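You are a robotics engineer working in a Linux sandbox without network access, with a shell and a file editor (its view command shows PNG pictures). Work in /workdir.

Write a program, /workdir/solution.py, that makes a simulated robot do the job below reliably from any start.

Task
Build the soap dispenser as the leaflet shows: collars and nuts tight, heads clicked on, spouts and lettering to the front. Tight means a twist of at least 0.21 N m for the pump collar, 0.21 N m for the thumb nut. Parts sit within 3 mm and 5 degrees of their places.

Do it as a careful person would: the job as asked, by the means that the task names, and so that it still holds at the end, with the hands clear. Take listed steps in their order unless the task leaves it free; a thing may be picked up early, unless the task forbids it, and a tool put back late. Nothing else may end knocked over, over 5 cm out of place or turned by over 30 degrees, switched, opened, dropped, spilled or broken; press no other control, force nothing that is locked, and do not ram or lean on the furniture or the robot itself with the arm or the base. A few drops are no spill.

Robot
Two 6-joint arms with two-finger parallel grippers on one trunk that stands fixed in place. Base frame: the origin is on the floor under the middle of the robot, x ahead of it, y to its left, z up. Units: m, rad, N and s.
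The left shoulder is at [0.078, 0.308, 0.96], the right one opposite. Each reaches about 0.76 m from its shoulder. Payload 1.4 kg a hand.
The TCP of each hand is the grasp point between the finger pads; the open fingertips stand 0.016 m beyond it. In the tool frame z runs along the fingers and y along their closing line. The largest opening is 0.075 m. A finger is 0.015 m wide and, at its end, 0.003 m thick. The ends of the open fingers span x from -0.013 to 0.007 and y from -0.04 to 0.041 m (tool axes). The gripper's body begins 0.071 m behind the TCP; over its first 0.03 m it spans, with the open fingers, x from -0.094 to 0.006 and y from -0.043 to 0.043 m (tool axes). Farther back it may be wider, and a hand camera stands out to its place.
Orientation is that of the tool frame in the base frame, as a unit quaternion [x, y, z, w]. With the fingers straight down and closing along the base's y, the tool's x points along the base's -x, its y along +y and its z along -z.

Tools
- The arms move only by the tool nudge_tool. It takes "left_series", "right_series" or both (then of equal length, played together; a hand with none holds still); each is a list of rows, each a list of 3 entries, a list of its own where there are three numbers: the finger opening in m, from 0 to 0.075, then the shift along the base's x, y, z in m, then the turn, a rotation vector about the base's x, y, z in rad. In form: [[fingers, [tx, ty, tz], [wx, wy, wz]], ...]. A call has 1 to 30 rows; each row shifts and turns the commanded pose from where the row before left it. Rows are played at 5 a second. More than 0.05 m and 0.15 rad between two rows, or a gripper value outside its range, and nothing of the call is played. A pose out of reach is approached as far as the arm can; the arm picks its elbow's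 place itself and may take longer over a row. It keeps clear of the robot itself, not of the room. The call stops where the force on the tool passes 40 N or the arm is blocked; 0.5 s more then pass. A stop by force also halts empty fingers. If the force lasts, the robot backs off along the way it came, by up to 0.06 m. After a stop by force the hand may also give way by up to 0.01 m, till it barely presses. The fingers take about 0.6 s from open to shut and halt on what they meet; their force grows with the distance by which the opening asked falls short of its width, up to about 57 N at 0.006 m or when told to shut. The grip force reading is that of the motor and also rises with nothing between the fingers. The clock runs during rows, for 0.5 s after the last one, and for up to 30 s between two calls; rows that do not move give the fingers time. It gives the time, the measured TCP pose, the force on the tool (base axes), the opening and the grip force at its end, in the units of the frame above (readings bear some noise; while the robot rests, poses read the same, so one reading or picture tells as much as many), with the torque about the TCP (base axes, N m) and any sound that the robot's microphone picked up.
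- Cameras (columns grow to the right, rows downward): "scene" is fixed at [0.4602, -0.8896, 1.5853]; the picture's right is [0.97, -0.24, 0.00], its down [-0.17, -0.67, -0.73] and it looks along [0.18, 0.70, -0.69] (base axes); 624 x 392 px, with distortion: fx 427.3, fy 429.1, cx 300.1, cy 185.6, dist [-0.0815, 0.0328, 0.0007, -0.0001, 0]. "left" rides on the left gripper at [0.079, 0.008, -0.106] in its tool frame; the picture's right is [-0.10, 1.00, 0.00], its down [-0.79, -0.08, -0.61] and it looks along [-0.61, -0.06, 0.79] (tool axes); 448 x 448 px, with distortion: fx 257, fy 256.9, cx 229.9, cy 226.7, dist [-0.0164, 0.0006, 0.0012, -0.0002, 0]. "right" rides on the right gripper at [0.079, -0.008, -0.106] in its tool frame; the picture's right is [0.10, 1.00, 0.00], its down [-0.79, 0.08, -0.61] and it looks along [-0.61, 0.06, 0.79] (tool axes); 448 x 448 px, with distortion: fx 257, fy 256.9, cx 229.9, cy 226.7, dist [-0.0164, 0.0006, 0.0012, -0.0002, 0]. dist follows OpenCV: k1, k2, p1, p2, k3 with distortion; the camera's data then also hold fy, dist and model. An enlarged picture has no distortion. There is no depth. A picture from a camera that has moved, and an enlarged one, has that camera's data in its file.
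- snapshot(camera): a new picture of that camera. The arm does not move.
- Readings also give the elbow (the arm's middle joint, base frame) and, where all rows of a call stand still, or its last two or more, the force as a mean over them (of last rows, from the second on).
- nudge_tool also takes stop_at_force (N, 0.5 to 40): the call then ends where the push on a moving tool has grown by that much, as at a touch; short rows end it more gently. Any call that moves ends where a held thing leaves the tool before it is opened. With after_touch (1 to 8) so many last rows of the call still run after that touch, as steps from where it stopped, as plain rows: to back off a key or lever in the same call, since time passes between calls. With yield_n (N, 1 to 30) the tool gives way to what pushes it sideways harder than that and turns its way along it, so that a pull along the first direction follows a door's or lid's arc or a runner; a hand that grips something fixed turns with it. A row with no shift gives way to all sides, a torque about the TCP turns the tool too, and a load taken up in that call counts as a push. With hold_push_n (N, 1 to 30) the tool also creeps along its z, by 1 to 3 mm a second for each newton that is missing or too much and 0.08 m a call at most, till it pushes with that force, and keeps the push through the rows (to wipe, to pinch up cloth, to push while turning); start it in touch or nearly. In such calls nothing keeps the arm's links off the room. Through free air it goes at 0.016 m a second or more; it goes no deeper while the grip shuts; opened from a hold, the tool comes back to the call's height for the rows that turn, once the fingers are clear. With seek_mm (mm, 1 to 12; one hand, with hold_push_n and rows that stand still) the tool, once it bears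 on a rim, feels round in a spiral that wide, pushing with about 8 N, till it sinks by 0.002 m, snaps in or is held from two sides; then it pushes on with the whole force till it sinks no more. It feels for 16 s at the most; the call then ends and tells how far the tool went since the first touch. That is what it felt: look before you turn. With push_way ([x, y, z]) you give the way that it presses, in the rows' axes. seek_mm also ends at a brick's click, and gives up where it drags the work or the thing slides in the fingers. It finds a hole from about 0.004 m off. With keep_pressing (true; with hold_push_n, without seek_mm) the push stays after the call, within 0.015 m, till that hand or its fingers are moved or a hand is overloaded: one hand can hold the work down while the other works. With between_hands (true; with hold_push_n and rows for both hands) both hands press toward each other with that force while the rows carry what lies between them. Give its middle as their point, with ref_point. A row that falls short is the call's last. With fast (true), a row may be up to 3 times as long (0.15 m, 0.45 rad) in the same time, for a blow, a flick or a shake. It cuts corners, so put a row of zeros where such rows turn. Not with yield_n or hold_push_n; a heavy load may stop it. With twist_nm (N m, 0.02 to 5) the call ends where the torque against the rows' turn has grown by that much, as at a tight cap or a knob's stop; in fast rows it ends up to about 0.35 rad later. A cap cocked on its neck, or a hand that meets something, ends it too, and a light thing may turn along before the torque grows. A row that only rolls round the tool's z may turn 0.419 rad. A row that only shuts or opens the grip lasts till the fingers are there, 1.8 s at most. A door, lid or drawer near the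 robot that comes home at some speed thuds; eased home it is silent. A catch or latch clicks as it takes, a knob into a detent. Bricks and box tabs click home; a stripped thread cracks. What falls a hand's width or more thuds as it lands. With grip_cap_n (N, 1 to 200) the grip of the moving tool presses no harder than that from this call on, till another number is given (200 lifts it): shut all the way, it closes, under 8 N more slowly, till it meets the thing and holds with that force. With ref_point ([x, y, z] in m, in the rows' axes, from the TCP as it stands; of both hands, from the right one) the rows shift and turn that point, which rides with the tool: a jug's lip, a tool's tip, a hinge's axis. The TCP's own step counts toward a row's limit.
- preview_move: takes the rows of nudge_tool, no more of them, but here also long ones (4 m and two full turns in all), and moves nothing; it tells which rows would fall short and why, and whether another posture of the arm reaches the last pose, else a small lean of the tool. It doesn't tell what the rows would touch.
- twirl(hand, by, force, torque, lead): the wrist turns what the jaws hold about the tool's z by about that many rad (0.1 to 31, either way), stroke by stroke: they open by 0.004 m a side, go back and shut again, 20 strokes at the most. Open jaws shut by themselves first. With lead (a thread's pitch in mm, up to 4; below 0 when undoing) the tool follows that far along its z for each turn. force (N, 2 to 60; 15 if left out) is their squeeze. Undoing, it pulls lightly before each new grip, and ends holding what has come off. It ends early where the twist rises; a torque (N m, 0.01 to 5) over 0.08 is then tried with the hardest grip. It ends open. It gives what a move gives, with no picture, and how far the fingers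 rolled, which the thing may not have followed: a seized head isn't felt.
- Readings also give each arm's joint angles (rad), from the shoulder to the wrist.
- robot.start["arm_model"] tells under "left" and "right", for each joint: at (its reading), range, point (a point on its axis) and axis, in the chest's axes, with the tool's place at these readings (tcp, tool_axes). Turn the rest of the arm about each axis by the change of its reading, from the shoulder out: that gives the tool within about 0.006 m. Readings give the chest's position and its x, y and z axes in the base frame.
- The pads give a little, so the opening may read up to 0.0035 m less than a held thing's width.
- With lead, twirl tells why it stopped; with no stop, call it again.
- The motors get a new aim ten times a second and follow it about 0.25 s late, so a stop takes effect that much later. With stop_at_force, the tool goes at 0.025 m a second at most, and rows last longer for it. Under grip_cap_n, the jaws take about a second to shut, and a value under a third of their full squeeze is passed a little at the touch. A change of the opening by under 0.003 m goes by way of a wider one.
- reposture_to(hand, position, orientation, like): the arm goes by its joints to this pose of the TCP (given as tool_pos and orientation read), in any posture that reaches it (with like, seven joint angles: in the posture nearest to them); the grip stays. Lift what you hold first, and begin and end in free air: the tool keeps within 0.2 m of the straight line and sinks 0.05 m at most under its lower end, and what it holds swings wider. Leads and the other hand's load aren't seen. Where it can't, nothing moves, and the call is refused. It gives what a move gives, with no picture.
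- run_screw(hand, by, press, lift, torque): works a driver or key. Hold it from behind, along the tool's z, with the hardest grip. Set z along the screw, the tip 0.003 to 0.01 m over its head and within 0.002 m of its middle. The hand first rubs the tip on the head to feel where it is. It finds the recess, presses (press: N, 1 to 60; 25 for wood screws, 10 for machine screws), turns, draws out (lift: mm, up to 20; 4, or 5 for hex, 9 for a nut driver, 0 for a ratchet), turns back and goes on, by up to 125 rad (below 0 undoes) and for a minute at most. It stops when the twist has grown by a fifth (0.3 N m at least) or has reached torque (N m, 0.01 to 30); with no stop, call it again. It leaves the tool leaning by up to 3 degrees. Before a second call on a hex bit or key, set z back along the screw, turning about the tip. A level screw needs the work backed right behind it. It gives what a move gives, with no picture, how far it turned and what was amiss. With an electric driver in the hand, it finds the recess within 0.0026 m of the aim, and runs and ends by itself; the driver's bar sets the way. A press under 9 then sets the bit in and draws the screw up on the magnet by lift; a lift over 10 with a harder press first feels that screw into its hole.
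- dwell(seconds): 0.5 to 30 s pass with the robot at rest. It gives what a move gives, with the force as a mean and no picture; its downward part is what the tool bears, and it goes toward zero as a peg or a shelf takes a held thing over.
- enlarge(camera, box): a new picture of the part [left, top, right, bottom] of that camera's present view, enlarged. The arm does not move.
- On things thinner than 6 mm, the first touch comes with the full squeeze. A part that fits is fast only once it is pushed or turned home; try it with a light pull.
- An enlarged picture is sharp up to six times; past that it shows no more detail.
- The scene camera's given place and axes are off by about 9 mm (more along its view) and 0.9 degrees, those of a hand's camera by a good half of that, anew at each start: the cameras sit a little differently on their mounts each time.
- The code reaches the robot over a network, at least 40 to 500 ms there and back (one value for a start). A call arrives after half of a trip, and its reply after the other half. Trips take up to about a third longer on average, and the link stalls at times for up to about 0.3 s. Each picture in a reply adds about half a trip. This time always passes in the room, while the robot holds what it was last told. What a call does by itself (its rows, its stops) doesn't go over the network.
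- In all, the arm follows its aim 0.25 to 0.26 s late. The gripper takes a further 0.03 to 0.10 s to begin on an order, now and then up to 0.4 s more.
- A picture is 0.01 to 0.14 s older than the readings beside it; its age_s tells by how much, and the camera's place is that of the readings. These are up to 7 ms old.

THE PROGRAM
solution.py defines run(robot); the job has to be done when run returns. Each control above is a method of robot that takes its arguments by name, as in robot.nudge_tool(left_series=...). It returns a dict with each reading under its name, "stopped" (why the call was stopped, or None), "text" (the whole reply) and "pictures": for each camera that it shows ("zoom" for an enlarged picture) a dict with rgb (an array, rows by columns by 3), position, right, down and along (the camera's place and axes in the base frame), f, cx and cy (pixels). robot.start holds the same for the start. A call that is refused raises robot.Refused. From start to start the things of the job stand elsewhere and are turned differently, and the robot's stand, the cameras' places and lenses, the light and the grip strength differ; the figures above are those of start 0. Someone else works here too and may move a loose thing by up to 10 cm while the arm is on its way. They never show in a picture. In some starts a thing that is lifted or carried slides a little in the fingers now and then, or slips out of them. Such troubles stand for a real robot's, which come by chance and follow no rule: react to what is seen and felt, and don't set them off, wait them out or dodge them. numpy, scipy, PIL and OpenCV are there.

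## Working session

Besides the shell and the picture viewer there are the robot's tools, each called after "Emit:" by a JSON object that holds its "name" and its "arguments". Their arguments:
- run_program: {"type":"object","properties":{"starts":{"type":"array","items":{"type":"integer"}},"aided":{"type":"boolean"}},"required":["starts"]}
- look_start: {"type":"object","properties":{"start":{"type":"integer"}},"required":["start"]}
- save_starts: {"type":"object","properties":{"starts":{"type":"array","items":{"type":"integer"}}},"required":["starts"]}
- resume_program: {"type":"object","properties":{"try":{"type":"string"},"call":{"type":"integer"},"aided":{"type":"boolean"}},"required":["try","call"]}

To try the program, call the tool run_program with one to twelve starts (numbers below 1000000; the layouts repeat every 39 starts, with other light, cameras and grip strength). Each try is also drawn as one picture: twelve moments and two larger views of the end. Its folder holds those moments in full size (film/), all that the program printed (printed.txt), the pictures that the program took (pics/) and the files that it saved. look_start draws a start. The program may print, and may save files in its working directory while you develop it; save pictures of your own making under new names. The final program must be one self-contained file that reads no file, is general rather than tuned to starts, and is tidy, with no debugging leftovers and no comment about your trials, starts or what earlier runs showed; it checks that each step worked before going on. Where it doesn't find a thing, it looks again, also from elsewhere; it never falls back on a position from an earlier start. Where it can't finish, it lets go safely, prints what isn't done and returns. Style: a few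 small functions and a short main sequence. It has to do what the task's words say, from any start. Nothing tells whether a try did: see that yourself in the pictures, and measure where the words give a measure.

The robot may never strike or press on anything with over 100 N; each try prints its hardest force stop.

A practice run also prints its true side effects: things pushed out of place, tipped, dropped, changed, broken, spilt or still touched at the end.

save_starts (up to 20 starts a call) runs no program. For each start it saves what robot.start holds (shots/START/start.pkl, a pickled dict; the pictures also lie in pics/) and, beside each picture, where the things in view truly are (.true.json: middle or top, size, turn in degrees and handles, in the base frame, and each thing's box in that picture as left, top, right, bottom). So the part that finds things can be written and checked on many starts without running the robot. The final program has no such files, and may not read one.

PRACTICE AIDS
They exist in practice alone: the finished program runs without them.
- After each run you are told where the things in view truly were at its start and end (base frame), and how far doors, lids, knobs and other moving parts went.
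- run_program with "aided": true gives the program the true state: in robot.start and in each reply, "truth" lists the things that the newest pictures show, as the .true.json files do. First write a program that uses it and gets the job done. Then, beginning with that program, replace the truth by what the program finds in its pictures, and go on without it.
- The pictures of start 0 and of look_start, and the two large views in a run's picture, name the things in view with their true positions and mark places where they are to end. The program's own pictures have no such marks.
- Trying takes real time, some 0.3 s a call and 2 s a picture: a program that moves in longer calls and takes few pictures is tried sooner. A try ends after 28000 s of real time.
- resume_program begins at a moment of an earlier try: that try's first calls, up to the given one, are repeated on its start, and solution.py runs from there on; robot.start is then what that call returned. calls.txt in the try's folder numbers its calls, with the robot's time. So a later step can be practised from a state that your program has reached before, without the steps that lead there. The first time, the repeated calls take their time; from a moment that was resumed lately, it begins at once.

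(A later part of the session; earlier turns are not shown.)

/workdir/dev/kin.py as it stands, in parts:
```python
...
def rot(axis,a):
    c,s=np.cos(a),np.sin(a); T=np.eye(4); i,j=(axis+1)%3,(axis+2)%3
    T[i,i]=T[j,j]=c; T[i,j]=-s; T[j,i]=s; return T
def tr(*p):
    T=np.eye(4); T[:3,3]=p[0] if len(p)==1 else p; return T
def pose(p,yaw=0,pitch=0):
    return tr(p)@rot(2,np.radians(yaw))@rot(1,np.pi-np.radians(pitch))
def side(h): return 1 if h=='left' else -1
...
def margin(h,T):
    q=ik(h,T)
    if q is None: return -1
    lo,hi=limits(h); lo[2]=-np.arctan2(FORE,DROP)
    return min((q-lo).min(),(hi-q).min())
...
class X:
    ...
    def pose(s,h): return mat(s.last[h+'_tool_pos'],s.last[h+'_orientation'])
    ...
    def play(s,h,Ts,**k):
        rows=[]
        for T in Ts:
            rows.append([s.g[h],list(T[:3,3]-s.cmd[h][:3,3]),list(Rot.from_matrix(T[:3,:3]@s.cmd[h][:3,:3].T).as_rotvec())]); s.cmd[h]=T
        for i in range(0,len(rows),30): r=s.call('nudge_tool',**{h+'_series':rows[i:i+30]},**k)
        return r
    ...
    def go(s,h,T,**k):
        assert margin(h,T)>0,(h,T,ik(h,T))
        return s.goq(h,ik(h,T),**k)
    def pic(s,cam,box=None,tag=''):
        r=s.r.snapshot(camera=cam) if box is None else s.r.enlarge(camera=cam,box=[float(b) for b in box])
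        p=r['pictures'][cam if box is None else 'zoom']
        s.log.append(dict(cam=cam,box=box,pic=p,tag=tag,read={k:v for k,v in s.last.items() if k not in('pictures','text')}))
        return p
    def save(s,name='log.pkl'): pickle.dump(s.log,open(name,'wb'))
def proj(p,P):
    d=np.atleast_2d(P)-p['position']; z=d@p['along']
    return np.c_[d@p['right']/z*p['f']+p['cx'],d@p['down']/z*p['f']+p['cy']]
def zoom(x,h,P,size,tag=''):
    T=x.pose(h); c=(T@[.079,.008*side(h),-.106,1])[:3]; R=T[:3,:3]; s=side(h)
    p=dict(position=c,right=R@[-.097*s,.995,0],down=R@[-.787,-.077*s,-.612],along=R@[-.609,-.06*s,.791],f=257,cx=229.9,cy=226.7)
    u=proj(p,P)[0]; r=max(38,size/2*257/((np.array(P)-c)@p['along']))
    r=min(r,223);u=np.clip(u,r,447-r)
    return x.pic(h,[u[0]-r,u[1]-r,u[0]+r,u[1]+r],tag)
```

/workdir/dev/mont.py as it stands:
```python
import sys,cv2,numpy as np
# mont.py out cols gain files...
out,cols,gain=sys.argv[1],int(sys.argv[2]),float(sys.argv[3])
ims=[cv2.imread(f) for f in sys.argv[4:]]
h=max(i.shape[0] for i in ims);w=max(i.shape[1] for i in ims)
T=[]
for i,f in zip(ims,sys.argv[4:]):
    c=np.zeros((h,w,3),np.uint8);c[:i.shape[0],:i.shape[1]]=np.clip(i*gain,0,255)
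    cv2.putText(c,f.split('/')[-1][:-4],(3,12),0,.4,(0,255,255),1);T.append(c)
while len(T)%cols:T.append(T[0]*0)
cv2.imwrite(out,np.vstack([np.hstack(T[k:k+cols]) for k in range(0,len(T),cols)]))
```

```bash
cd /workdir; cat > dev/dump.py <<'E'
import sys,pickle,cv2,os,numpy as np
L=pickle.load(open(sys.argv[1]+'/log.pkl','rb')); os.makedirs('dev/d',exist_ok=True)
for i,e in enumerate(L):
    im=e['pic']['rgb'][...,::-1]
    if e['cam']!='scene': im=im[::-1,::-1]
    cv2.imwrite('dev/d/%d.png'%i,im); print(i,e['tag'],end='; ')
E
python3 dev/dump.py runs/005_start12; cd dev/d; python3 ../mont.py ../v.png 3 1.8 0.png 2.png 3.png; python3 ../mont.py ../v2.png 3 1.2 {4..12}.png; cd ..; cat > t.py <<'E'
from kin import *
np.set_printoptions(precision=1)
D=pickle.load(open('../runs/005_start12/ramp.pkl','rb'))
for q,qb,T in D[::2]: print('%3.0f'%((q-D[0][0])[0]*1e3),(qb-D[0][0])*1e3,(T[:3,3]-D[0][2][:3,3])*1e3)
E
python3 t.py
```

```text
0 grip; 1 ; 2 grip; 3 grip; 4 bracket; 5 bracket; 6 bracket; 7 bracket; 8 bracket; 9 bracket; 10 bracket; 11 bracket; 12 bracket; 13 bracket; 14 bracket; 15 bracket; 16 mat; 17 parts; 18 parts; 19 parts; 20 parts; 21 parts; 22 mat; 23 parts; 24 parts; 25 parts; 26 parts; 27 parts; 28 mat; 29 parts; 30 parts; 31 parts; 32 parts; 33 parts; 34 mat; 35 parts; 36 parts; 37 parts; 38 parts; 39 parts; 40 lmat; 41 lparts; 42 lparts; 43 lparts; 44 lmat; 45 lparts; 46 lparts; 47 lparts; 48 bottle; 49 bottle; 50 bottle; 51 bottle;   0 [ -1.    4.7  16.4 -13.9 -13.7  -9.9] [0. 0. 0.]
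 -4 [ -3.    4.7   5.4  -6.9 -15.7  -7.9] [ 0.8 -1.2  2.6]
 -8 [ -5.    4.7   5.4  -6.9 -15.7  -9.9] [ 0.8 -1.5  3. ]
-12 [ -6.    4.7   3.4  -6.9 -16.7  -9.9] [ 1.1 -2.4  3.3]
-16 [ -6.    4.7   2.4  -6.9 -16.7  -9.9] [ 1.7 -3.   4.4]
-20 [-10.    1.7   0.4  -8.9 -16.7  -9.9] [ 1.8 -4.6  5.6]
-24 [-15.   -5.3  -6.6 -11.9 -18.7 -12.9] [ 4.  -6.5 10.5]
-28 [-17.   -7.3 -11.6 -11.9 -18.7 -17.9] [ 4.9 -7.9 12.2]
-24 [-17.   -7.3 -11.6 -15.9 -18.7 -21.9] [ 6.  -7.8 12.6]
-20 [-17.   -7.3 -11.6 -17.9 -18.7 -21.9] [ 6.2 -7.6 12.6]
-16 [-13.   -7.3 -11.6 -17.9 -16.7 -21.9] [ 6.2 -6.8 12.6]
-12 [-13.   -7.3 -11.6 -17.9 -16.7 -19.9] [ 6.6 -6.6 12.7]
 -8 [-12.   -7.3 -11.6 -17.9 -15.7 -17.9] [ 6.6 -5.7 12.4]
 -4 [-10.   -5.3 -11.6 -13.9 -15.7 -14.9] [ 6.1 -5.2 12. ]
  0 [ -6.   -5.3  -8.6 -13.9 -13.7 -10.9] [ 5.8 -3.8 11.3]
  4 [ -1.   -5.3  -6.6 -11.9 -13.7  -9.9] [ 5.7 -1.5 10.5]
  8 [  4.   -5.3  -6.6  -4.9 -13.7  -5.9] [4.3 0.9 9.6]
 12 [ 8.  -5.3 -1.6 -4.9 -6.7 -2.9] [3.3 3.  8.1]
 16 [ 9.   1.7  0.4  5.1 -4.7  1.1] [0.8 5.  5.4]
 20 [11.   2.7  7.4  7.1  4.3  9.1] [-0.4  7.3  3.1]
 24 [16.   6.7 14.4 12.1  5.3 11.1] [-2.8  9.8 -0.8]
 28 [25.   6.7 14.4 17.1  5.3 13.1] [-3.3 12.8 -1.2]
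```

View /workdir/dev/v.png

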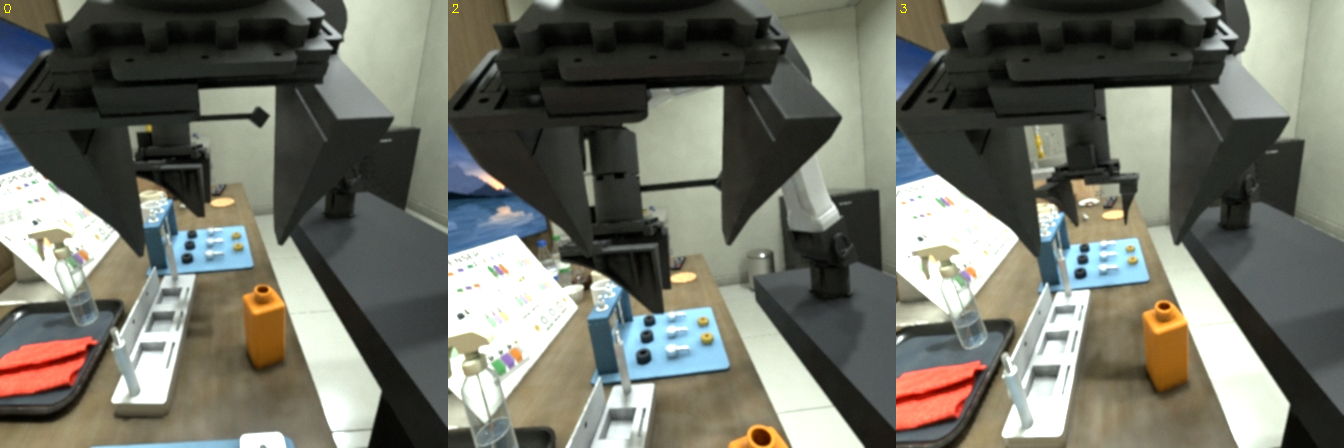

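View /workdir/dev/v2.png

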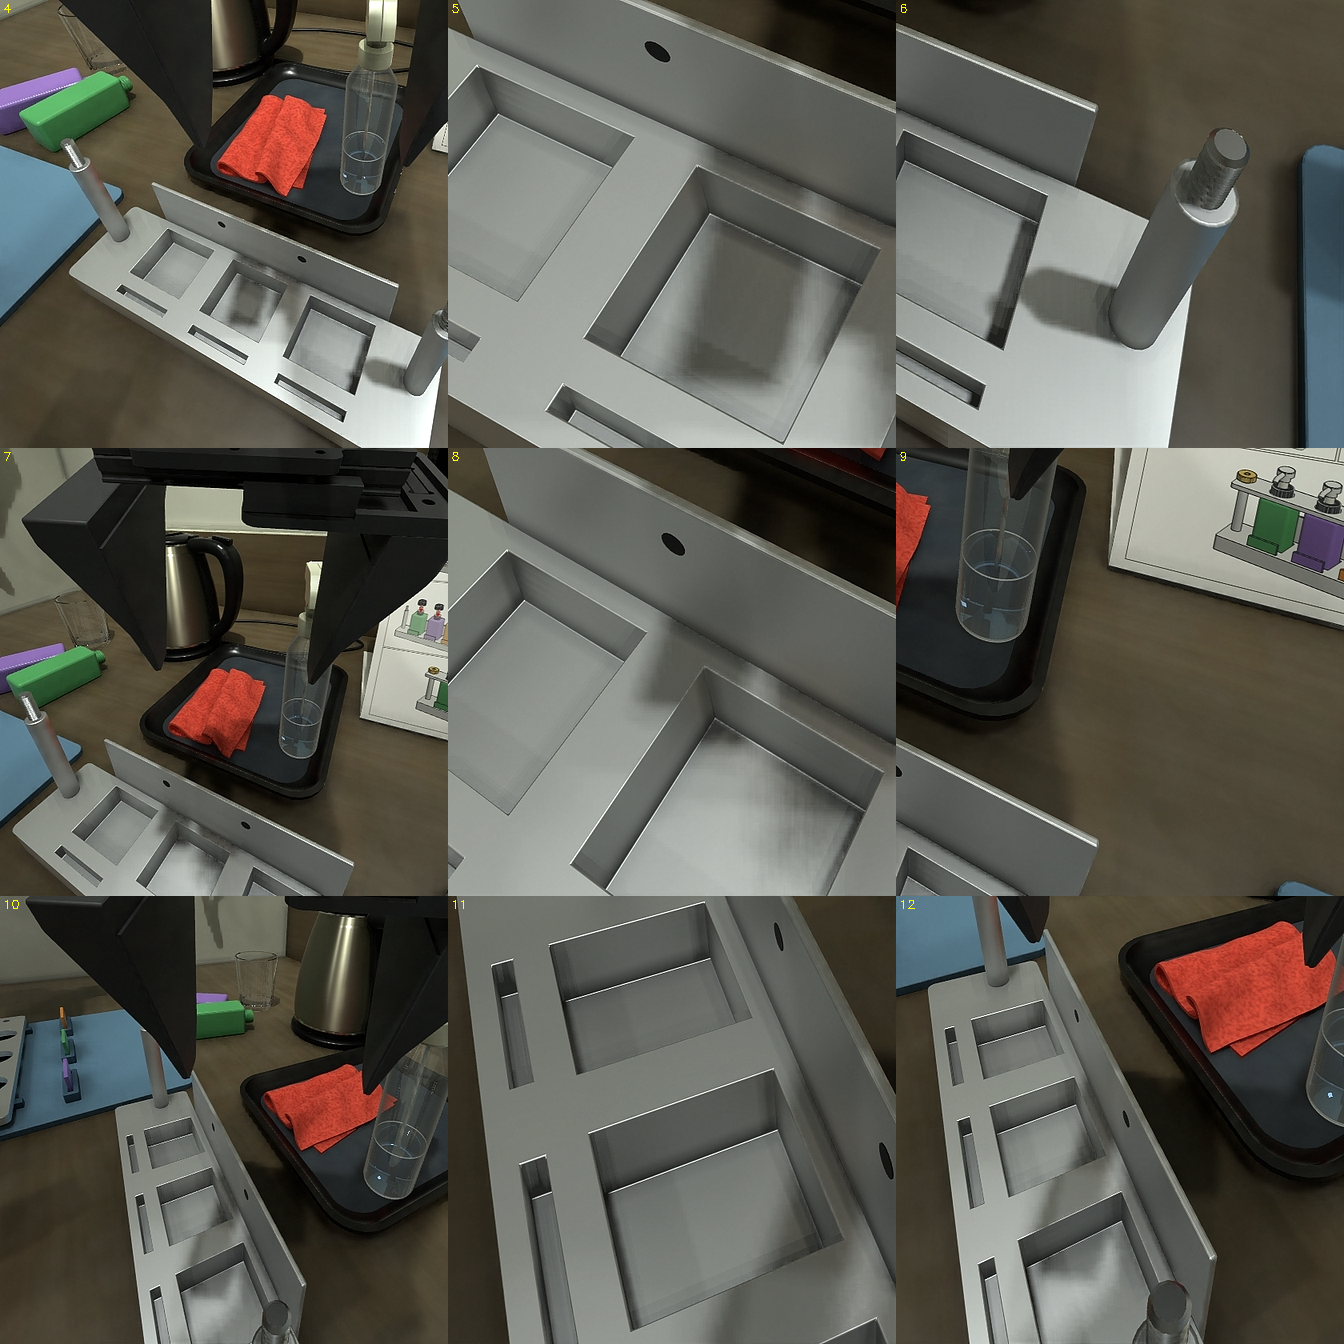

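```bash
cd /workdir/dev/d; python3 ../mont.py ../v.png 3 1.3 17.png 23.png 29.png 24.png 25.png 20.png 38.png 39.png 22.png; python3 ../mont.py ../v2.png 3 1.2 41.png 45.png 42.png 43.png 48.png 49.png 50.png 51.png 44.png
```

```text
(no output)
```

View /workdir/dev/v.png

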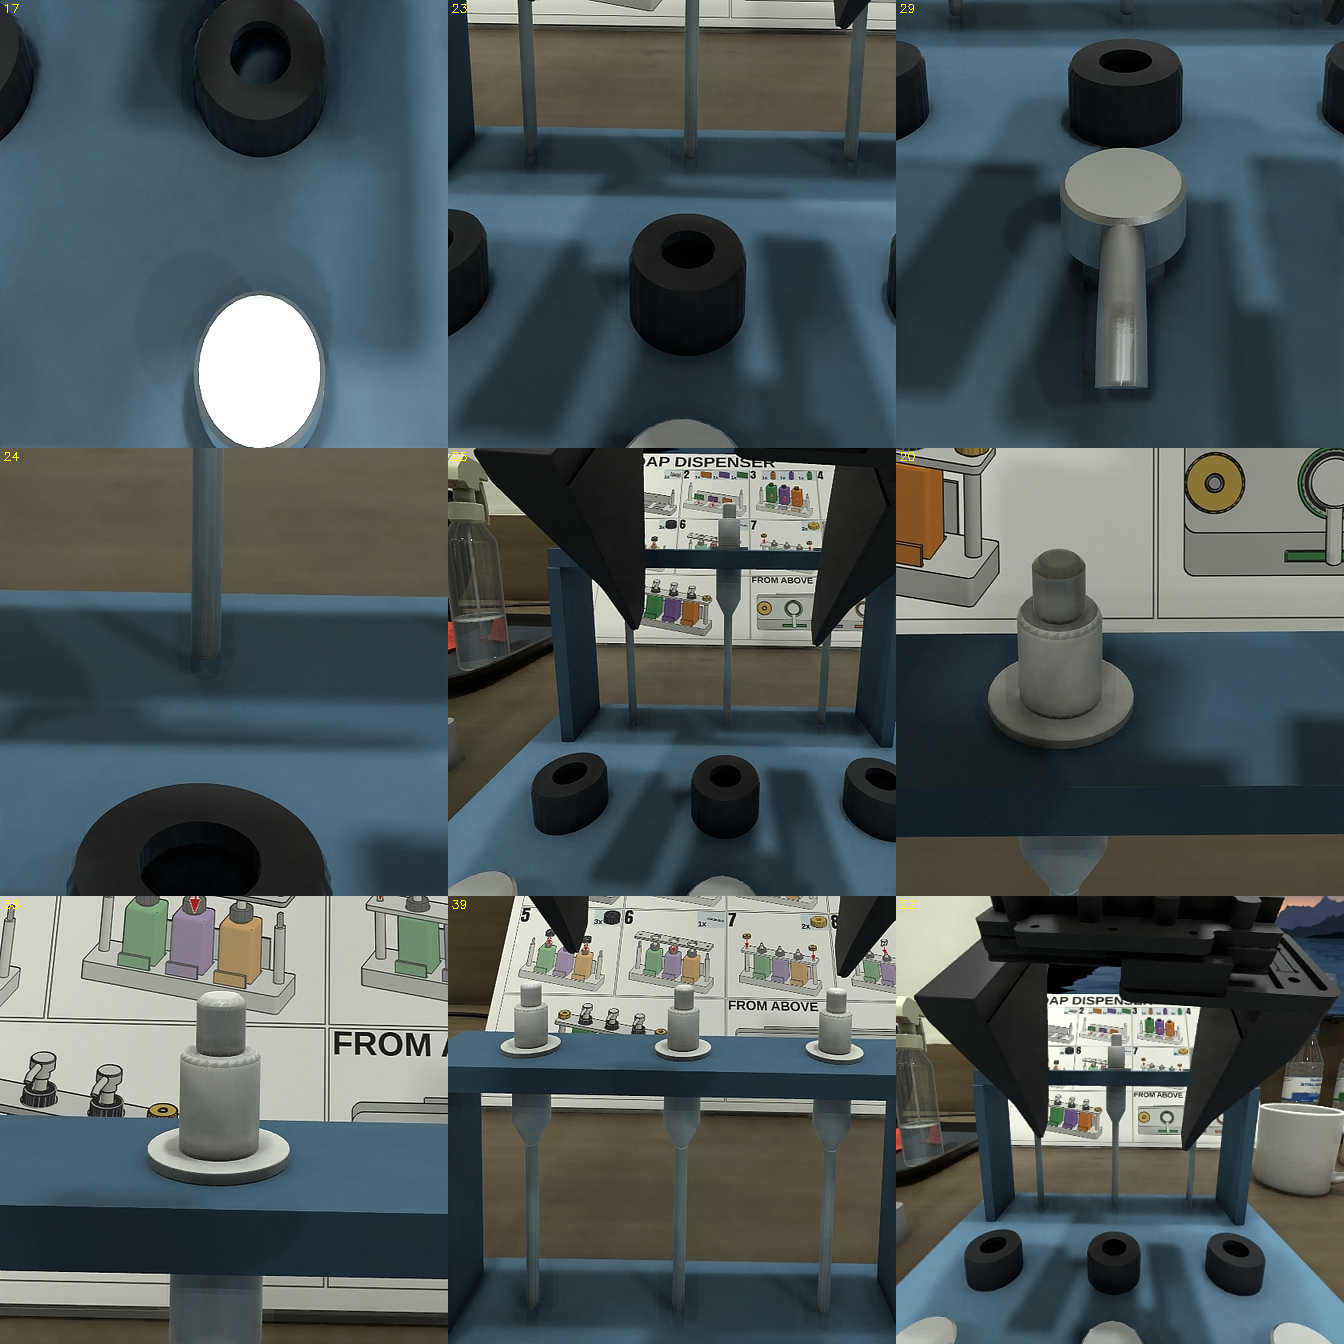

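View /workdir/dev/v2.png

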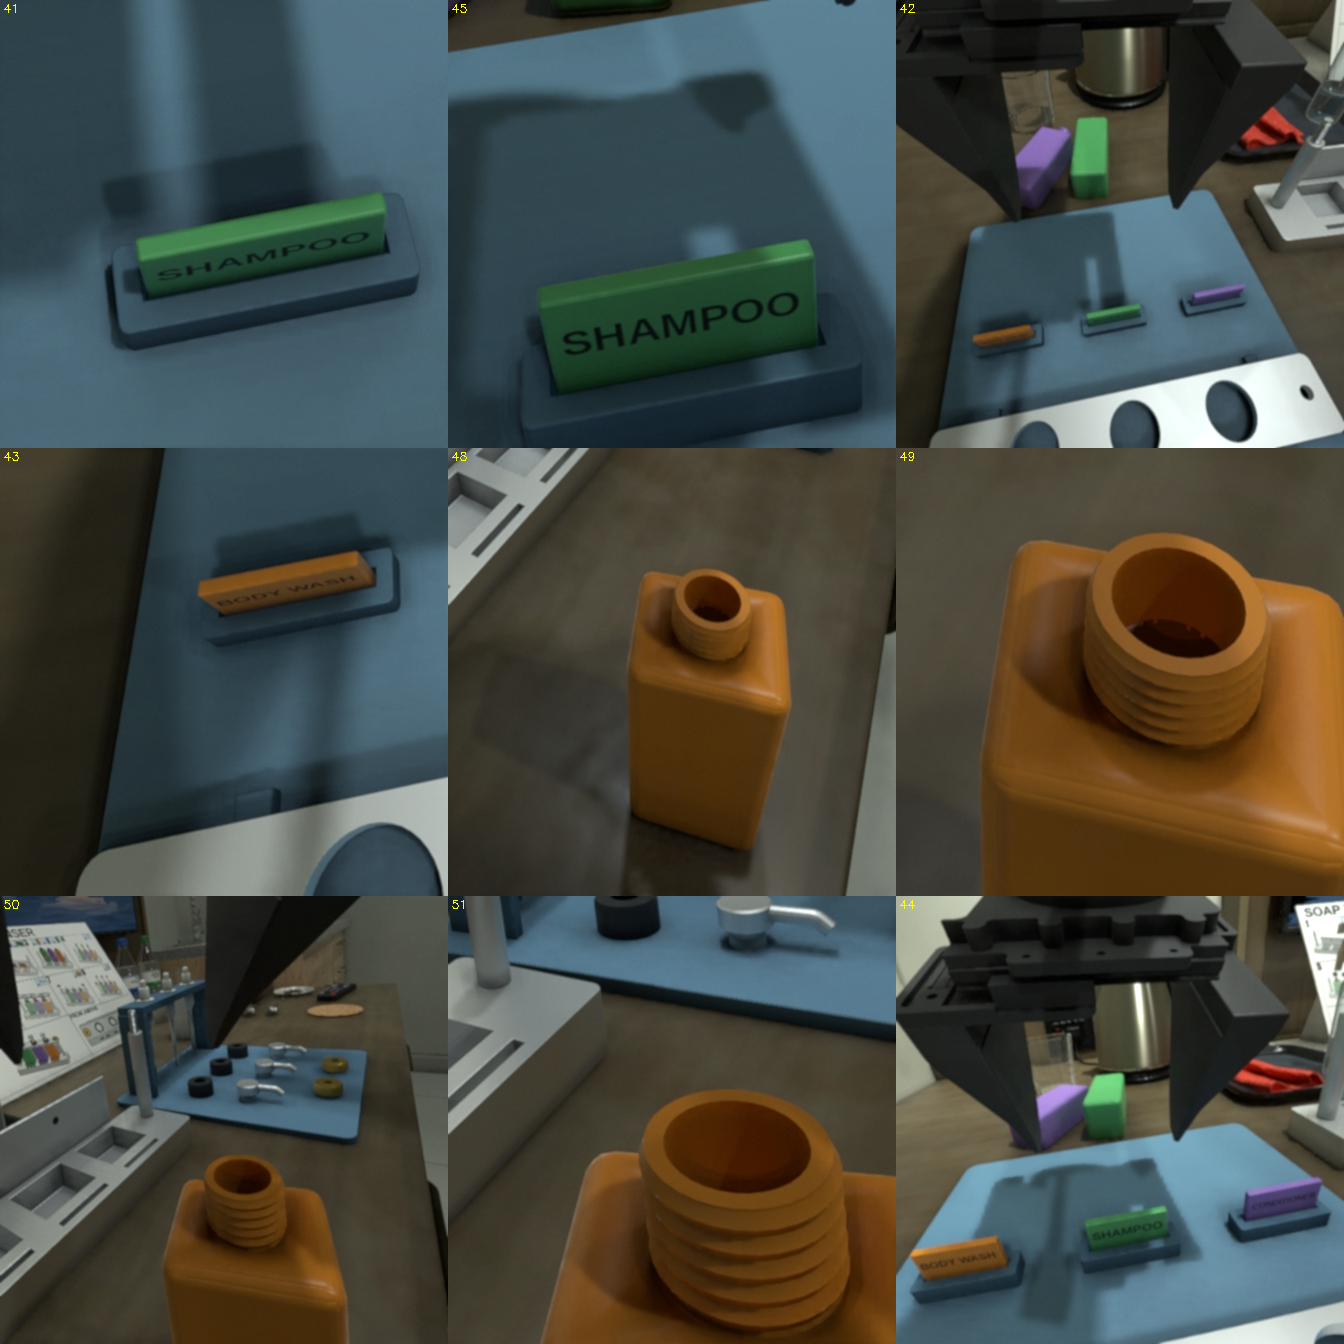

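```bash
cd /workdir
cat > dev/vis.py <<'E'
from kin import *
from scipy.spatial import ConvexHull
MM=1e-3
def inv(T): return np.linalg.inv(T)
def app(T,P): return np.asarray(P)@T[:3,:3].T+T[:3,3]
def unit(v): return v/np.linalg.norm(v,axis=-1,keepdims=True)
def exp6(d):
    T=tr(d[:3]); T[:3,:3]=Rot.from_rotvec(d[3:]).as_matrix(); return T
def log6(T): return np.r_[T[:3,3],Rot.from_matrix(T[:3,:3]).as_rotvec()]
def campose(p):
    T=tr(np.array(p['position'])); T[:3,:3]=Rot.from_matrix(np.c_[p['right'],p['down'],p['along']]).as_matrix(); return T
def circle(c,r,axis=(0,0,1),n=24):
    a=unit(np.array(axis,float)); u=unit(np.cross(a,[1,0,0] if abs(a[0])<.9 else [0,1,0])); t=np.linspace(0,2*np.pi,n+1)[:,None]
    return np.array(c)+r*(np.cos(t)*u+np.sin(t)*np.cross(a,u))
class Shape:
    def __init__(s): s.segs=[]; s.rods=[]; s.solids=[]; s.verts=[]
    def path(s,P):
        P=np.array(P,float)*MM; s.segs+=list(zip(P[:-1],P[1:])); return s
    def solid(s,P):
        P=np.array(P,float)*MM; h=ConvexHull(P); s.solids.append(np.unique(h.equations.round(6),axis=0)); s.verts.append(P[h.vertices]); return s
    def rect(s,x0,x1,y0,y1,z,r=0):
        if r==0: return s.path([[x0,y0,z],[x1,y0,z],[x1,y1,z],[x0,y1,z],[x0,y0,z]])
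        P=outline(x0,x1,y0,y1,z,r); return s.path(np.r_[P,P[:1]])
    def box(s,x0,x1,y0,y1,z0,z1,r=0):
        s.rect(x0,x1,y0,y1,z0,r).rect(x0,x1,y0,y1,z1,r).solid(np.r_[outline(x0,x1,y0,y1,z0,r),outline(x0,x1,y0,y1,z1,r)])
        for x in (x0+r,x1-r):
            for y in (y0+r,y1-r):
                if r: s.limb([x,y,z0],[x,y,z1],r)
                else: s.path([[x,y,z0],[x,y,z1]])
        return s
    def limb(s,a,b,r,r1=None):
        s.rods.append((np.array(a)*MM,np.array(b)*MM,r*MM,(r if r1 is None else r1)*MM)); return s
    def ring(s,c,r,axis=(0,0,1)): return s.path(circle(c,r,axis,48))
    def lathe(s,prof,x=0,y=0,rings=True):
        for (r0,z0),(r1,z1) in zip(prof,prof[1:]):
            if z1!=z0: s.limb([x,y,z0],[x,y,z1],r0,r1).solid(np.r_[circle([x,y,z0],r0),circle([x,y,z1],r1)])
        for r,z in prof:
            if rings: s.ring([x,y,z],r)
        return s
    def edges(s,eye):
        S=list(s.segs)
        for a,b,r0,r1 in s.rods:
            ax=unit(b-a); d=eye-a; h=d@ax; d=d-h*ax; L=np.linalg.norm(d); c=(r0+(r1-r0)*h/np.linalg.norm(b-a))/L
            if abs(c)<1:
                for sg in(-1,1):
                    n=c*d/L+sg*np.sqrt(1-c*c)*np.cross(ax,d/L); S.append((a+r0*n,b+r1*n))
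        return np.array(S)
def outline(x0,x1,y0,y1,z,r):
    t=np.linspace(0,np.pi/2,5)
    return np.concatenate([np.c_[x+r*np.cos(t+k*np.pi/2),y+r*np.sin(t+k*np.pi/2),0*t+z] for k,(x,y) in enumerate(((x1-r,y1-r),(x0+r,y1-r),(x0+r,y0+r),(x1-r,y0+r)))])
def hidden(P,eye,solids,grow):
    out=np.zeros(len(P),bool)
    for E in solids:
        a=P@E[:,:3].T+E[:,3]-grow; b=E[:,:3]@eye+E[:,3]-grow
        with np.errstate(all='ignore'): t=a/(a-b)
        lo=np.where(a>0,np.where(b>0,2,t),0).max(1); hi=np.where((b>0)&(a<=0),t,1).min(1)
        out|=lo<hi
    return out
class View:
    def __init__(s,p):
        s.p=p; s.rgb=p['rgb']; s.f=p['f']; s.c=np.array([p['cx'],p['cy']]); s.size=np.array(s.rgb.shape[1::-1])
        im=cv2.GaussianBlur(s.rgb.astype(np.float32),(0,0),1.0); L=im.mean(2,keepdims=True)
        F=np.concatenate([L,1.5*(im-L)],2)
        gx=cv2.Sobel(F,-1,1,0)/8; gy=cv2.Sobel(F,-1,0,1)/8
        s.J=np.stack([(gx*gx).sum(2),(gx*gy).sum(2),(gy*gy).sum(2)],2)
        s.floor=np.sqrt(np.median(s.J[...,0]+s.J[...,2]))*1.5+.012*cv2.GaussianBlur(L,(0,0),4)
    def px(s,P): return P[...,:2]/P[...,2:]*s.f+s.c
    def response(s,U,N):
        U=U.astype(np.float32); J=cv2.remap(s.J,U[...,0],U[...,1],cv2.INTER_LINEAR); fl=cv2.remap(s.floor,U[...,0],U[...,1],cv2.INTER_LINEAR,borderMode=cv2.BORDER_REPLICATE)
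        a,b=N[:,:1],N[:,1:]; nn=J[...,0]*a*a+2*J[...,1]*a*b+J[...,2]*b*b; tt=J[...,0]+J[...,2]-nn
        g=np.maximum(np.sqrt(np.maximum(nn,0))-1.5*np.sqrt(np.maximum(tt,0)),0)
        return g,g/(g+2*fl)
def sample(view,shape,T,others=(),step=4):
    eye=inv(T)[:3,3]; S=shape.edges(eye); C=app(T,S); ok=(C[...,2]>.02).all(1); idx=np.nonzero(ok)[0]
    n=np.linalg.norm(np.diff(view.px(C[ok]),axis=1)[:,0],axis=1).clip(0,1500)/step; cum=np.r_[0,np.cumsum(n)]
    t=np.arange(.5,cum[-1]); k=np.searchsorted(cum,t)-1; fr=(t-cum[k])/n[k]; k=idx[k]
    P=S[k,0]+fr[:,None]*(S[k,1]-S[k,0]); U=view.px(app(T,P)); ok=((U>3)&(U<view.size-4)).all(1)
    ok[ok]&=~hidden(P[ok],eye,shape.solids,-1.5e-4)
    for sh,To,grow in others:
        M=inv(To); ok[ok]&=~hidden(app(M@T,P[ok]),M[:3,3],sh.solids,grow)
    return k[ok],fr[ok]
def points(view,shape,T,k,fr):
    S=shape.edges(inv(T)[:3,3]); P=S[k,0]+fr[:,None]*(S[k,1]-S[k,0]); C=app(T,P); U=view.px(C)
    D=unit(view.px(app(T,P+1e-4*unit(S[k,1]-S[k,0])))-U)
    return P,C,U,np.c_[D[:,1],-D[:,0]]
def match(view,U,N,sig):
    R=int(np.ceil(3*sig))+1; s=np.arange(-R,R+1.)
    g,w=view.response(U[:,None]+s[:,None]*N[:,None],N)
    a,b,c=g[:,:-2],g[:,1:-1],g[:,2:]; off=s[1:-1]+np.clip(.5*(a-c)/np.minimum(a-2*b+c,-1e-6),-.5,.5)
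    sc=np.where((b>=a)&(b>c),w[:,1:-1]**2*np.exp(-.5*(off/sig)**2),0); j=sc.argmax(1); i=np.arange(len(U))
    return off[i,j],sc[i,j]
def jac(view,T,P,C,N):
    G=np.c_[N,-(N*C[:,:2]).sum(1)/C[:,2]]*view.f/C[:,2:]@T[:3,:3]
    return np.c_[G,np.cross(P,G)]
def refine(view,shape,T,T0,W0,others=(),sigs=(5,4,3,2,2,1.5,1.2,1.2,1.2)):
    for it,sig in enumerate(sigs):
        if it%3==0: k,fr=sample(view,shape,T,others)
        if len(k)<8: return T,np.zeros((6,6)),0
        P,C,U,N=points(view,shape,T,k,fr); d,w=match(view,U,N,sig); J=jac(view,T,P,C,N)
        H=J.T@(J*w[:,None])/(4*sig**2); T=T@exp6(np.linalg.solve(H+W0,J.T@(w*d)/(4*sig**2)-W0@log6(inv(T0)@T)))
    return T,H,w.mean()
def shifts(view,shape,T,R,others=(),top=3):
    k,fr=sample(view,shape,T,others,6)
    if len(k)<8: return []
    if len(k)>250: i=np.linspace(0,len(k)-1,250).astype(int); k,fr=k[i],fr[i]
    P,C,U,N=points(view,shape,T,k,fr); st=max(2,R/30); g=np.arange(-R,R+.1,st); G=np.stack(np.meshgrid(g,g),2).reshape(-1,2)
    sc=(view.response(U[:,None]+G,N)[1]**2).mean(0).reshape(len(g),-1).astype(np.float32)
    sc=cv2.GaussianBlur(sc,(0,0),.7); pk=np.nonzero((sc>=cv2.dilate(sc,np.ones((5,5)))).ravel())[0]; pk=pk[np.argsort(-sc.ravel()[pk])[:top]]
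    c=C.mean(0); out=[]
    for i in pk:
        b=np.r_[(view.px(c)+G[i]-view.c)/view.f,1]; ax=np.cross(unit(c),unit(b)); out.append((sc.ravel()[i],exp6(np.r_[0,0,0,ax])@T))
    return out
def fit(view,shape,T0,sd,R,others=(),top=4):
    W0=np.diag(1/np.array(sd)**2)
    res=[refine(view,shape,T,T0,W0,others) for _,T in shifts(view,shape,T0,R,others,top)]
    return max(res,key=lambda r:r[2],default=(T0,np.zeros((6,6)),0))
def draw(view,items,others=(),scale=1,flip=True,gain=1.3):
    im=cv2.resize(np.clip(view.rgb[...,::-1]*gain,0,255).astype(np.uint8),None,fx=scale,fy=scale,interpolation=cv2.INTER_CUBIC)
    for shape,T in items:
        k,fr=sample(view,shape,T,others,3)
        if not len(k): continue
        P,C,U,N=points(view,shape,T,k,fr); d,w=match(view,U,N,1.2)
        for u,ww in zip(U,w):
            x,y=np.round((u+.5)*scale-.5).astype(int); im[y,x]=(0,255,0) if ww>.15 else (255,0,255)
    return im[::-1,::-1].copy() if flip else im
def sheet(ims,cols,name='/workdir/dev/v.png'):
    ims=list(ims); h=max(i.shape[0] for i in ims); w=max(i.shape[1] for i in ims)
    ims=[cv2.copyMakeBorder(i,0,h-i.shape[0],0,w-i.shape[1],0) for i in ims]
    while len(ims)%cols: ims.append(ims[0]*0)
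    cv2.imwrite(name,np.vstack([np.hstack(ims[k:k+cols]) for k in range(0,len(ims),cols)]))
def fitdims(make,dims,free,obs,sigs=(4,3,2,2,1.5,1.2,1.2,1.2),sd=3):
    """obs: list of [view,T,others]; joint fit of dimensions (mm) and poses"""
    d0=dict(dims)
    for sig in sigs:
        sh=make(**dims); shs=[make(**{**dims,n:dims[n]+.01}) for n in free]; nf=len(free); H=np.zeros((nf+6*len(obs),)*2); g=np.zeros(len(H)); sc=[]
        for i,(v,T,oth) in enumerate(obs):
            k,fr=sample(v,sh,T,oth,3); P,C,U,N=points(v,sh,T,k,fr); d,w=match(v,U,N,sig); sc.append(w.mean())
            J=np.zeros((len(k),len(H))); J[:,nf+6*i:nf+6*i+6]=jac(v,T,P,C,N)
            for j,s2 in enumerate(shs): J[:,j]=((points(v,s2,T,k,fr)[2]-U)*N).sum(1)/.01
            H+=J.T@(J*w[:,None])/sig**2; g+=J.T@(w*d)/sig**2
        H+=np.diag(np.r_[[1/sd**2]*nf,([1/.003**2]*3+[1/.02**2]*3)*len(obs)]); g[:nf]-=np.array([dims[n]-d0[n] for n in free])/sd**2
        x=np.linalg.solve(H,g)
        for j,n in enumerate(free): dims[n]+=x[j]
        for i,o in enumerate(obs): o[1]=o[1]@exp6(x[nf+6*i:nf+6*i+6])
    e=np.sqrt(np.diag(np.linalg.inv(H)))
    print(' '.join('%s=%.2f(%.2f)'%(n,dims[n],e[j]) for j,n in enumerate(free)),np.round(sc,2))
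    return dims
E
cat > dev/t.py <<'E'
from vis import *
L=pickle.load(open('/workdir/runs/005_start12/log.pkl','rb'))
def bracket(front=42,rear=28,h=24,pw=25,pd=22,pz=8,sp=68,sy=33,sw=23,sd=3,sz=14,bt=4,bw=100,bh=62,px=124,pr=7,pt=118,sr=4,st=136,cr=6,hx=33,hz=50):
    s=Shape().box(-138,138,-front,rear,0,h,cr).box(-bw,bw,rear,rear+bt,0,bh)
    for x in(-sp,0,sp):
        s.rect(x-pw,x+pw,-pd,pd,h).rect(x-sw,x+sw,-sy-sd,-sy+sd,h)
    for x in(-px,px): s.lathe([(pr,h),(pr,pt),(sr,pt),(sr,st)],x)
    for x in(-hx,hx): s.ring([x,rear,hz],2.5,(0,1,0))
    return s
import inspect
dims={k:float(v.default) for k,v in inspect.signature(bracket).parameters.items()}
B=tr(.444,-.091,.75)@rot(2,np.radians(-94))@tr(0,.005,0)
obs=[]
for i in (4,7,10):
    v=View(L[i]['pic']); T0=inv(campose(v.p))@B
    T,H,sc=fit(v,bracket(),T0,[.02]*3+[.1]*3,40,top=6); obs.append([v,T,()]); print(sc,log6(inv(T0)@T))
    for j in (i+1,i+2): obs.append([View(L[j]['pic']),T,()])
sheet([draw(v,[(bracket(),T)]) for v,T,_ in obs[::3]],3)
E
cd dev; python3 t.py
```

```text
0.1392036543929356 [ 0.0098 -0.0134 -0.0159 -0.0161  0.0098  0.0372]
0.1777075074719874 [ 0.016  -0.011  -0.0131 -0.0105  0.0011  0.0316]
0.18322832704090364 [ 0.0141 -0.0093 -0.0057  0.0048 -0.0272  0.0359]
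```

View /workdir/dev/v.png

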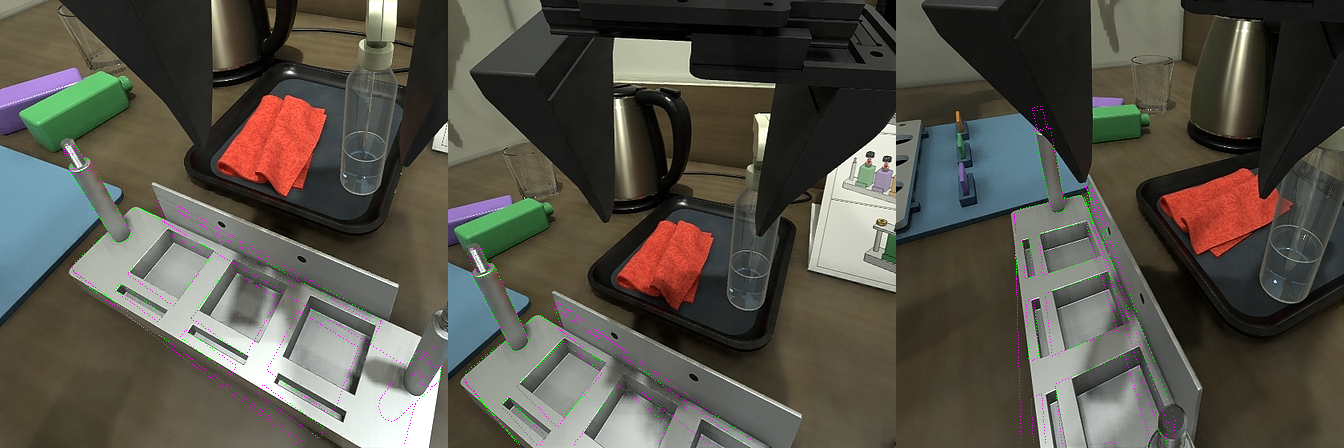

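```bash
cd /workdir/dev; cat > t.py <<'E'
from vis import *
from scipy.optimize import least_squares
L=pickle.load(open('/workdir/runs/005_start12/log.pkl','rb'))
D=dict(h=24,pw=25,pd=22,pz=8,sp=68,sy=33,sw=23,sd=3,sz=14,rear=28,bw=100,bh=72,px=124,pt=118,hx=33,hz=60)
O={4:((0,0),[('-px,0,136',69,143),('-px,0,pt',78,165),('-bw,rear,bh',153,184),('bw,rear,bh',398,287),('-sp-pw,pd,h',168,229),('-sp+pw,pd,h',212,249),('-sp+pw,-pd,h',178,299),('-sp-pw,-pd,h',130,272),('sp-pw,pd,h',313,295),('sp+pw,pd,h',374,322),('sp-pw,-pd,h',283,354),('-hx,rear,hz',221,224),('hx,rear,hz',301,259)]),
5:((448,0),[('-pw,pd,h',697,167),('pw,pd,h',879,248),('pw,-pd,h',783,442),('-pw,-pd,h',584,338),('-pw,pd,pz',710,212),('-sp+pw,pd,h',634,136),('-sp-pw,pd,h',478,66),('-hx,rear,hz',657,51),('-sw,-sy+sd,h',566,385),('-sw,-sy-sd,h',546,412),('-sw,-sy+sd,sz',574,400)]),
6:((896,0),[('bw,rear+3,bh',1097,105),('px,0,136',1228,148),('px,0,pt',1208,196),('sp+pw,pd,h',1047,195),('sp+pw,-pd,h',1004,348),('sp+sw,-sy+sd,h',985,384),('sp+sw,-sy-sd,h',979,409)]),
11:((448,896),[('-sp-pw,-pd,h',549,945),('-sp-pw,pd,h',705,903),('-sp+pw,pd,h',751,1018),('-sp+pw,-pd,h',576,1073),('-pw,-pd,h',588,1132),('-pw,pd,h',776,1069),('pw,pd,h',843,1243),('pw,-pd,h',632,1329),('-pw,pd,pz',779,1129),('-sp-sw,-sy-sd,h',491,963),('-sp-sw,-sy+sd,h',514,958),('-sp+sw,-sy+sd,h',534,1083),('-sp+sw,-sy-sd,h',510,1089),('-hx,rear,hz',779,936),('hx,rear,hz',885,1162)]),
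12:((896,896),[('-bw,rear+3,bh',1045,930),('bw,rear+3,bh',1215,1257),('px,0,136',1168,1301),('-px,0,h',998,978)])}
B=tr(.444,-.091,.75)@rot(2,np.radians(-94))@tr(0,.005,0)
V={i:View(L[i]['pic']) for i in O}; N=list(D)
def res(x):
    d=dict(zip(N,x[12:])); r=[(d['px']-124)*100]
    for i,(o,pts) in O.items():
        T=inv(campose(V[i].p))@B@exp6(x[:6] if i<10 else x[6:12])
        for e,a,b in pts: r+=list(V[i].px(app(T,np.array(eval(e,{},d))*MM))-[447-(a-o[0]),447-(b-o[1])])
    return r
s=least_squares(res,np.r_[np.zeros(12),list(D.values())],loss='soft_l1');print(s.x[:12],np.abs(s.fun).mean(),{n:round(float(v),1) for n,v in zip(N,s.x[12:])})
E
python3 t.py
```

```text
[ 0.0188 -0.0083 -0.0008 -0.0396 -0.0534  0.1033  0.0177 -0.0028 -0.0033 -0.0309 -0.0531  0.0963] 0.8669115947301748 {'h': 27.5, 'pw': 24.7, 'pd': 21.8, 'pz': 5.4, 'sp': 68.1, 'sy': 34.0, 'sw': 22.9, 'sd': 2.9, 'sz': 19.0, 'rear': 27.9, 'bw': 99.6, 'bh': 74.8, 'px': 124.0, 'pt': 114.3, 'hx': 34.2, 'hz': 60.9}
```

```bash
cd /workdir/dev; cat > t.py <<'E'
from vis import *
L=pickle.load(open('/workdir/runs/005_start12/log.pkl','rb'))
def bracket(hl=138,front=43,rear=28,h=27.5,pw=24.7,pd=21.8,pz=5.5,sp=68,sy=34,sw=23,sd=2.9,sz=19,bt=3,bw=100,bh=75,px=124,pr=7,pt=114,sr=4,st=136,cr=6,hx=34,hz=61,z0=0):
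    s=Shape().box(-hl,hl,-front,rear,z0,h,cr).box(-bw,bw,rear,rear+bt,0,bh)
    for x in(-sp,0,sp):
        s.rect(x-pw,x+pw,-pd,pd,h).rect(x-sw,x+sw,-sy-sd,-sy+sd,h)
    for x in(-px,px): s.lathe([(pr,h),(pr,pt),(sr,pt),(sr,st)],x)
    for x in(-hx,hx): s.ring([x,rear,hz],2.5,(0,1,0))
    return s
import inspect
dims={k:float(v.default) for k,v in inspect.signature(bracket).parameters.items()}
B=tr(.444,-.091,.75)@rot(2,np.radians(-94))@tr(0,.005,0)@exp6([ 0.0188,-0.0063,-0.0018,-0.036,-0.0534,0.1])
obs=[]
for i in (4,7,10,13):
    v=View(L[i]['pic']); T0=inv(campose(v.p))@B
    T,H,sc=fit(v,bracket(),T0,[.02]*3+[.1]*3,20,top=6); obs.append([v,T,()]); print(sc,log6(inv(T0)@T))
    for j in (i+1,i+2):
        if j!=9 and j<13: obs.append([View(L[j]['pic']),T,()])
dims=fitdims(bracket,dims,'hl front rear pw pd sy sw sd bt bw bh px pr pt sr st cr hx hz z0'.split(),obs)
sheet([draw(v,[(bracket(**dims),T)]) for v,T,_ in obs[:6]],3)
E
python3 t.py
```

```text
0.47450726409466115 [-0.0005 -0.0025  0.0009 -0.0125  0.0021  0.0007]
0.45120412840535984 [ 0.0031  0.0022  0.     -0.0016 -0.0175  0.0019]
0.4602105664444501 [-0.0008  0.0034 -0.0014  0.009   0.0001  0.0003]
0.5089981488086149 [ 0.0076  0.0054 -0.0018  0.0021 -0.0268 -0.0056]
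hl=137.76(0.08) front=42.89(0.04) rear=27.76(0.03) pw=24.86(0.02) pd=21.83(0.02) sy=33.98(0.03) sw=22.83(0.05) sd=2.86(0.02) bt=2.48(0.03) bw=99.90(0.07) bh=76.69(0.11) px=123.91(0.07) pr=6.93(0.03) pt=115.10(0.23) sr=3.94(0.03) st=135.49(0.26) cr=4.54(0.83) hx=34.50(0.17) hz=62.09(0.18) z0=1.52(0.44) [0.48 0.56 0.57 0.46 0.54 0.46 0.53 0.51 0.52]
```

View /workdir/dev/v.png

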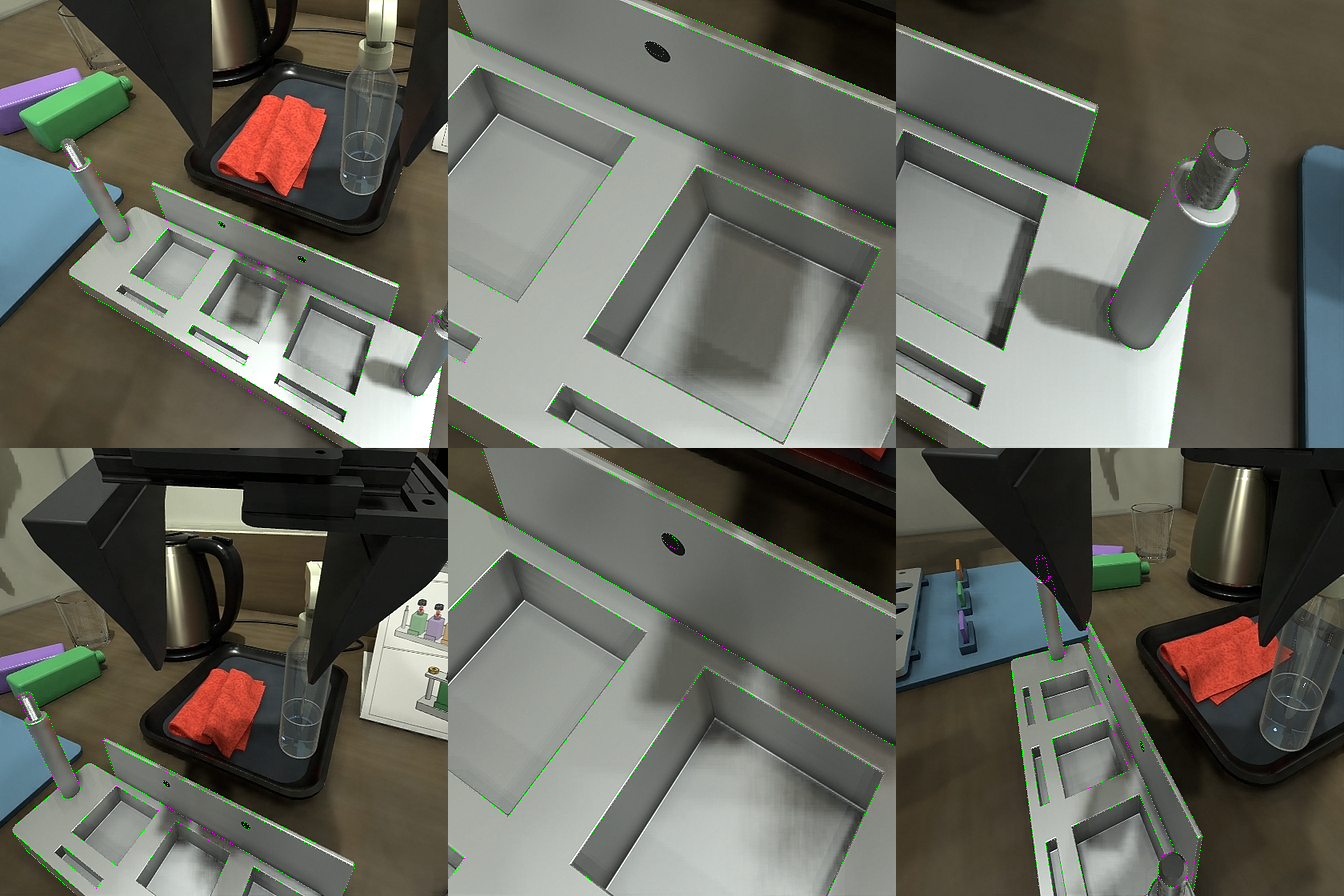

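```bash
cd /workdir; cat > dev/e4.py <<'E'
def run(robot):
    x=X(robot); rng=np.random.default_rng(1)
    b=[t for t in robot.start['truth'] if 'bracket' in t['name']][0]; B=np.array(b['centre'])-[0,0,.03]; x.log.append(b)
    home={h:pose([.28,.45*side(h),1.0],0,10) for h in x.g}
    for h in home: x.go(h,home[h])
    for h in home:
        n=0; s=side(h)
        for g in (.075,.05,.025,0.):
            x.g[h]=g; x.play(h,[x.cmd[h]]*3); x.pic(h,[0,0,447,447],'finger')
        x.g[h]=.075
        while n<26:
            az=np.degrees(np.arctan2(B[1]-.3*s,B[0]-.06))
            T=pose([0,0,0],az+rng.uniform(-70,70),rng.uniform(-10,50))@rot(0,rng.uniform(-.2,.2))
            c=(T@[.079,0,-.106,1])[:3]; a=np.radians(rng.uniform(5,25)); d=T[:3,:3]@unit(np.array([-np.sin(a),rng.uniform(-.2,.2),np.cos(a)]))
            T[:3,3]=B-d*rng.uniform(.22,.4)-c
            if not .93<T[2,3]<1.1 or margin(h,T)<.1 or T[0,3]>B[0]+.04 or T[0,3]<.22 or T[1,3]*s<-.15: continue
            x.go(h,T,hold=1); n+=1
            zoom(x,h,B,.34,'bracket'); x.log[-1]['cmd']=x.cmd[h]
        x.go(h,home[h])
    x.save()
def unit(v): return v/np.linalg.norm(v)
E
cat dev/kin.py dev/e4.py > solution.py
```

```text
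(no output)
```

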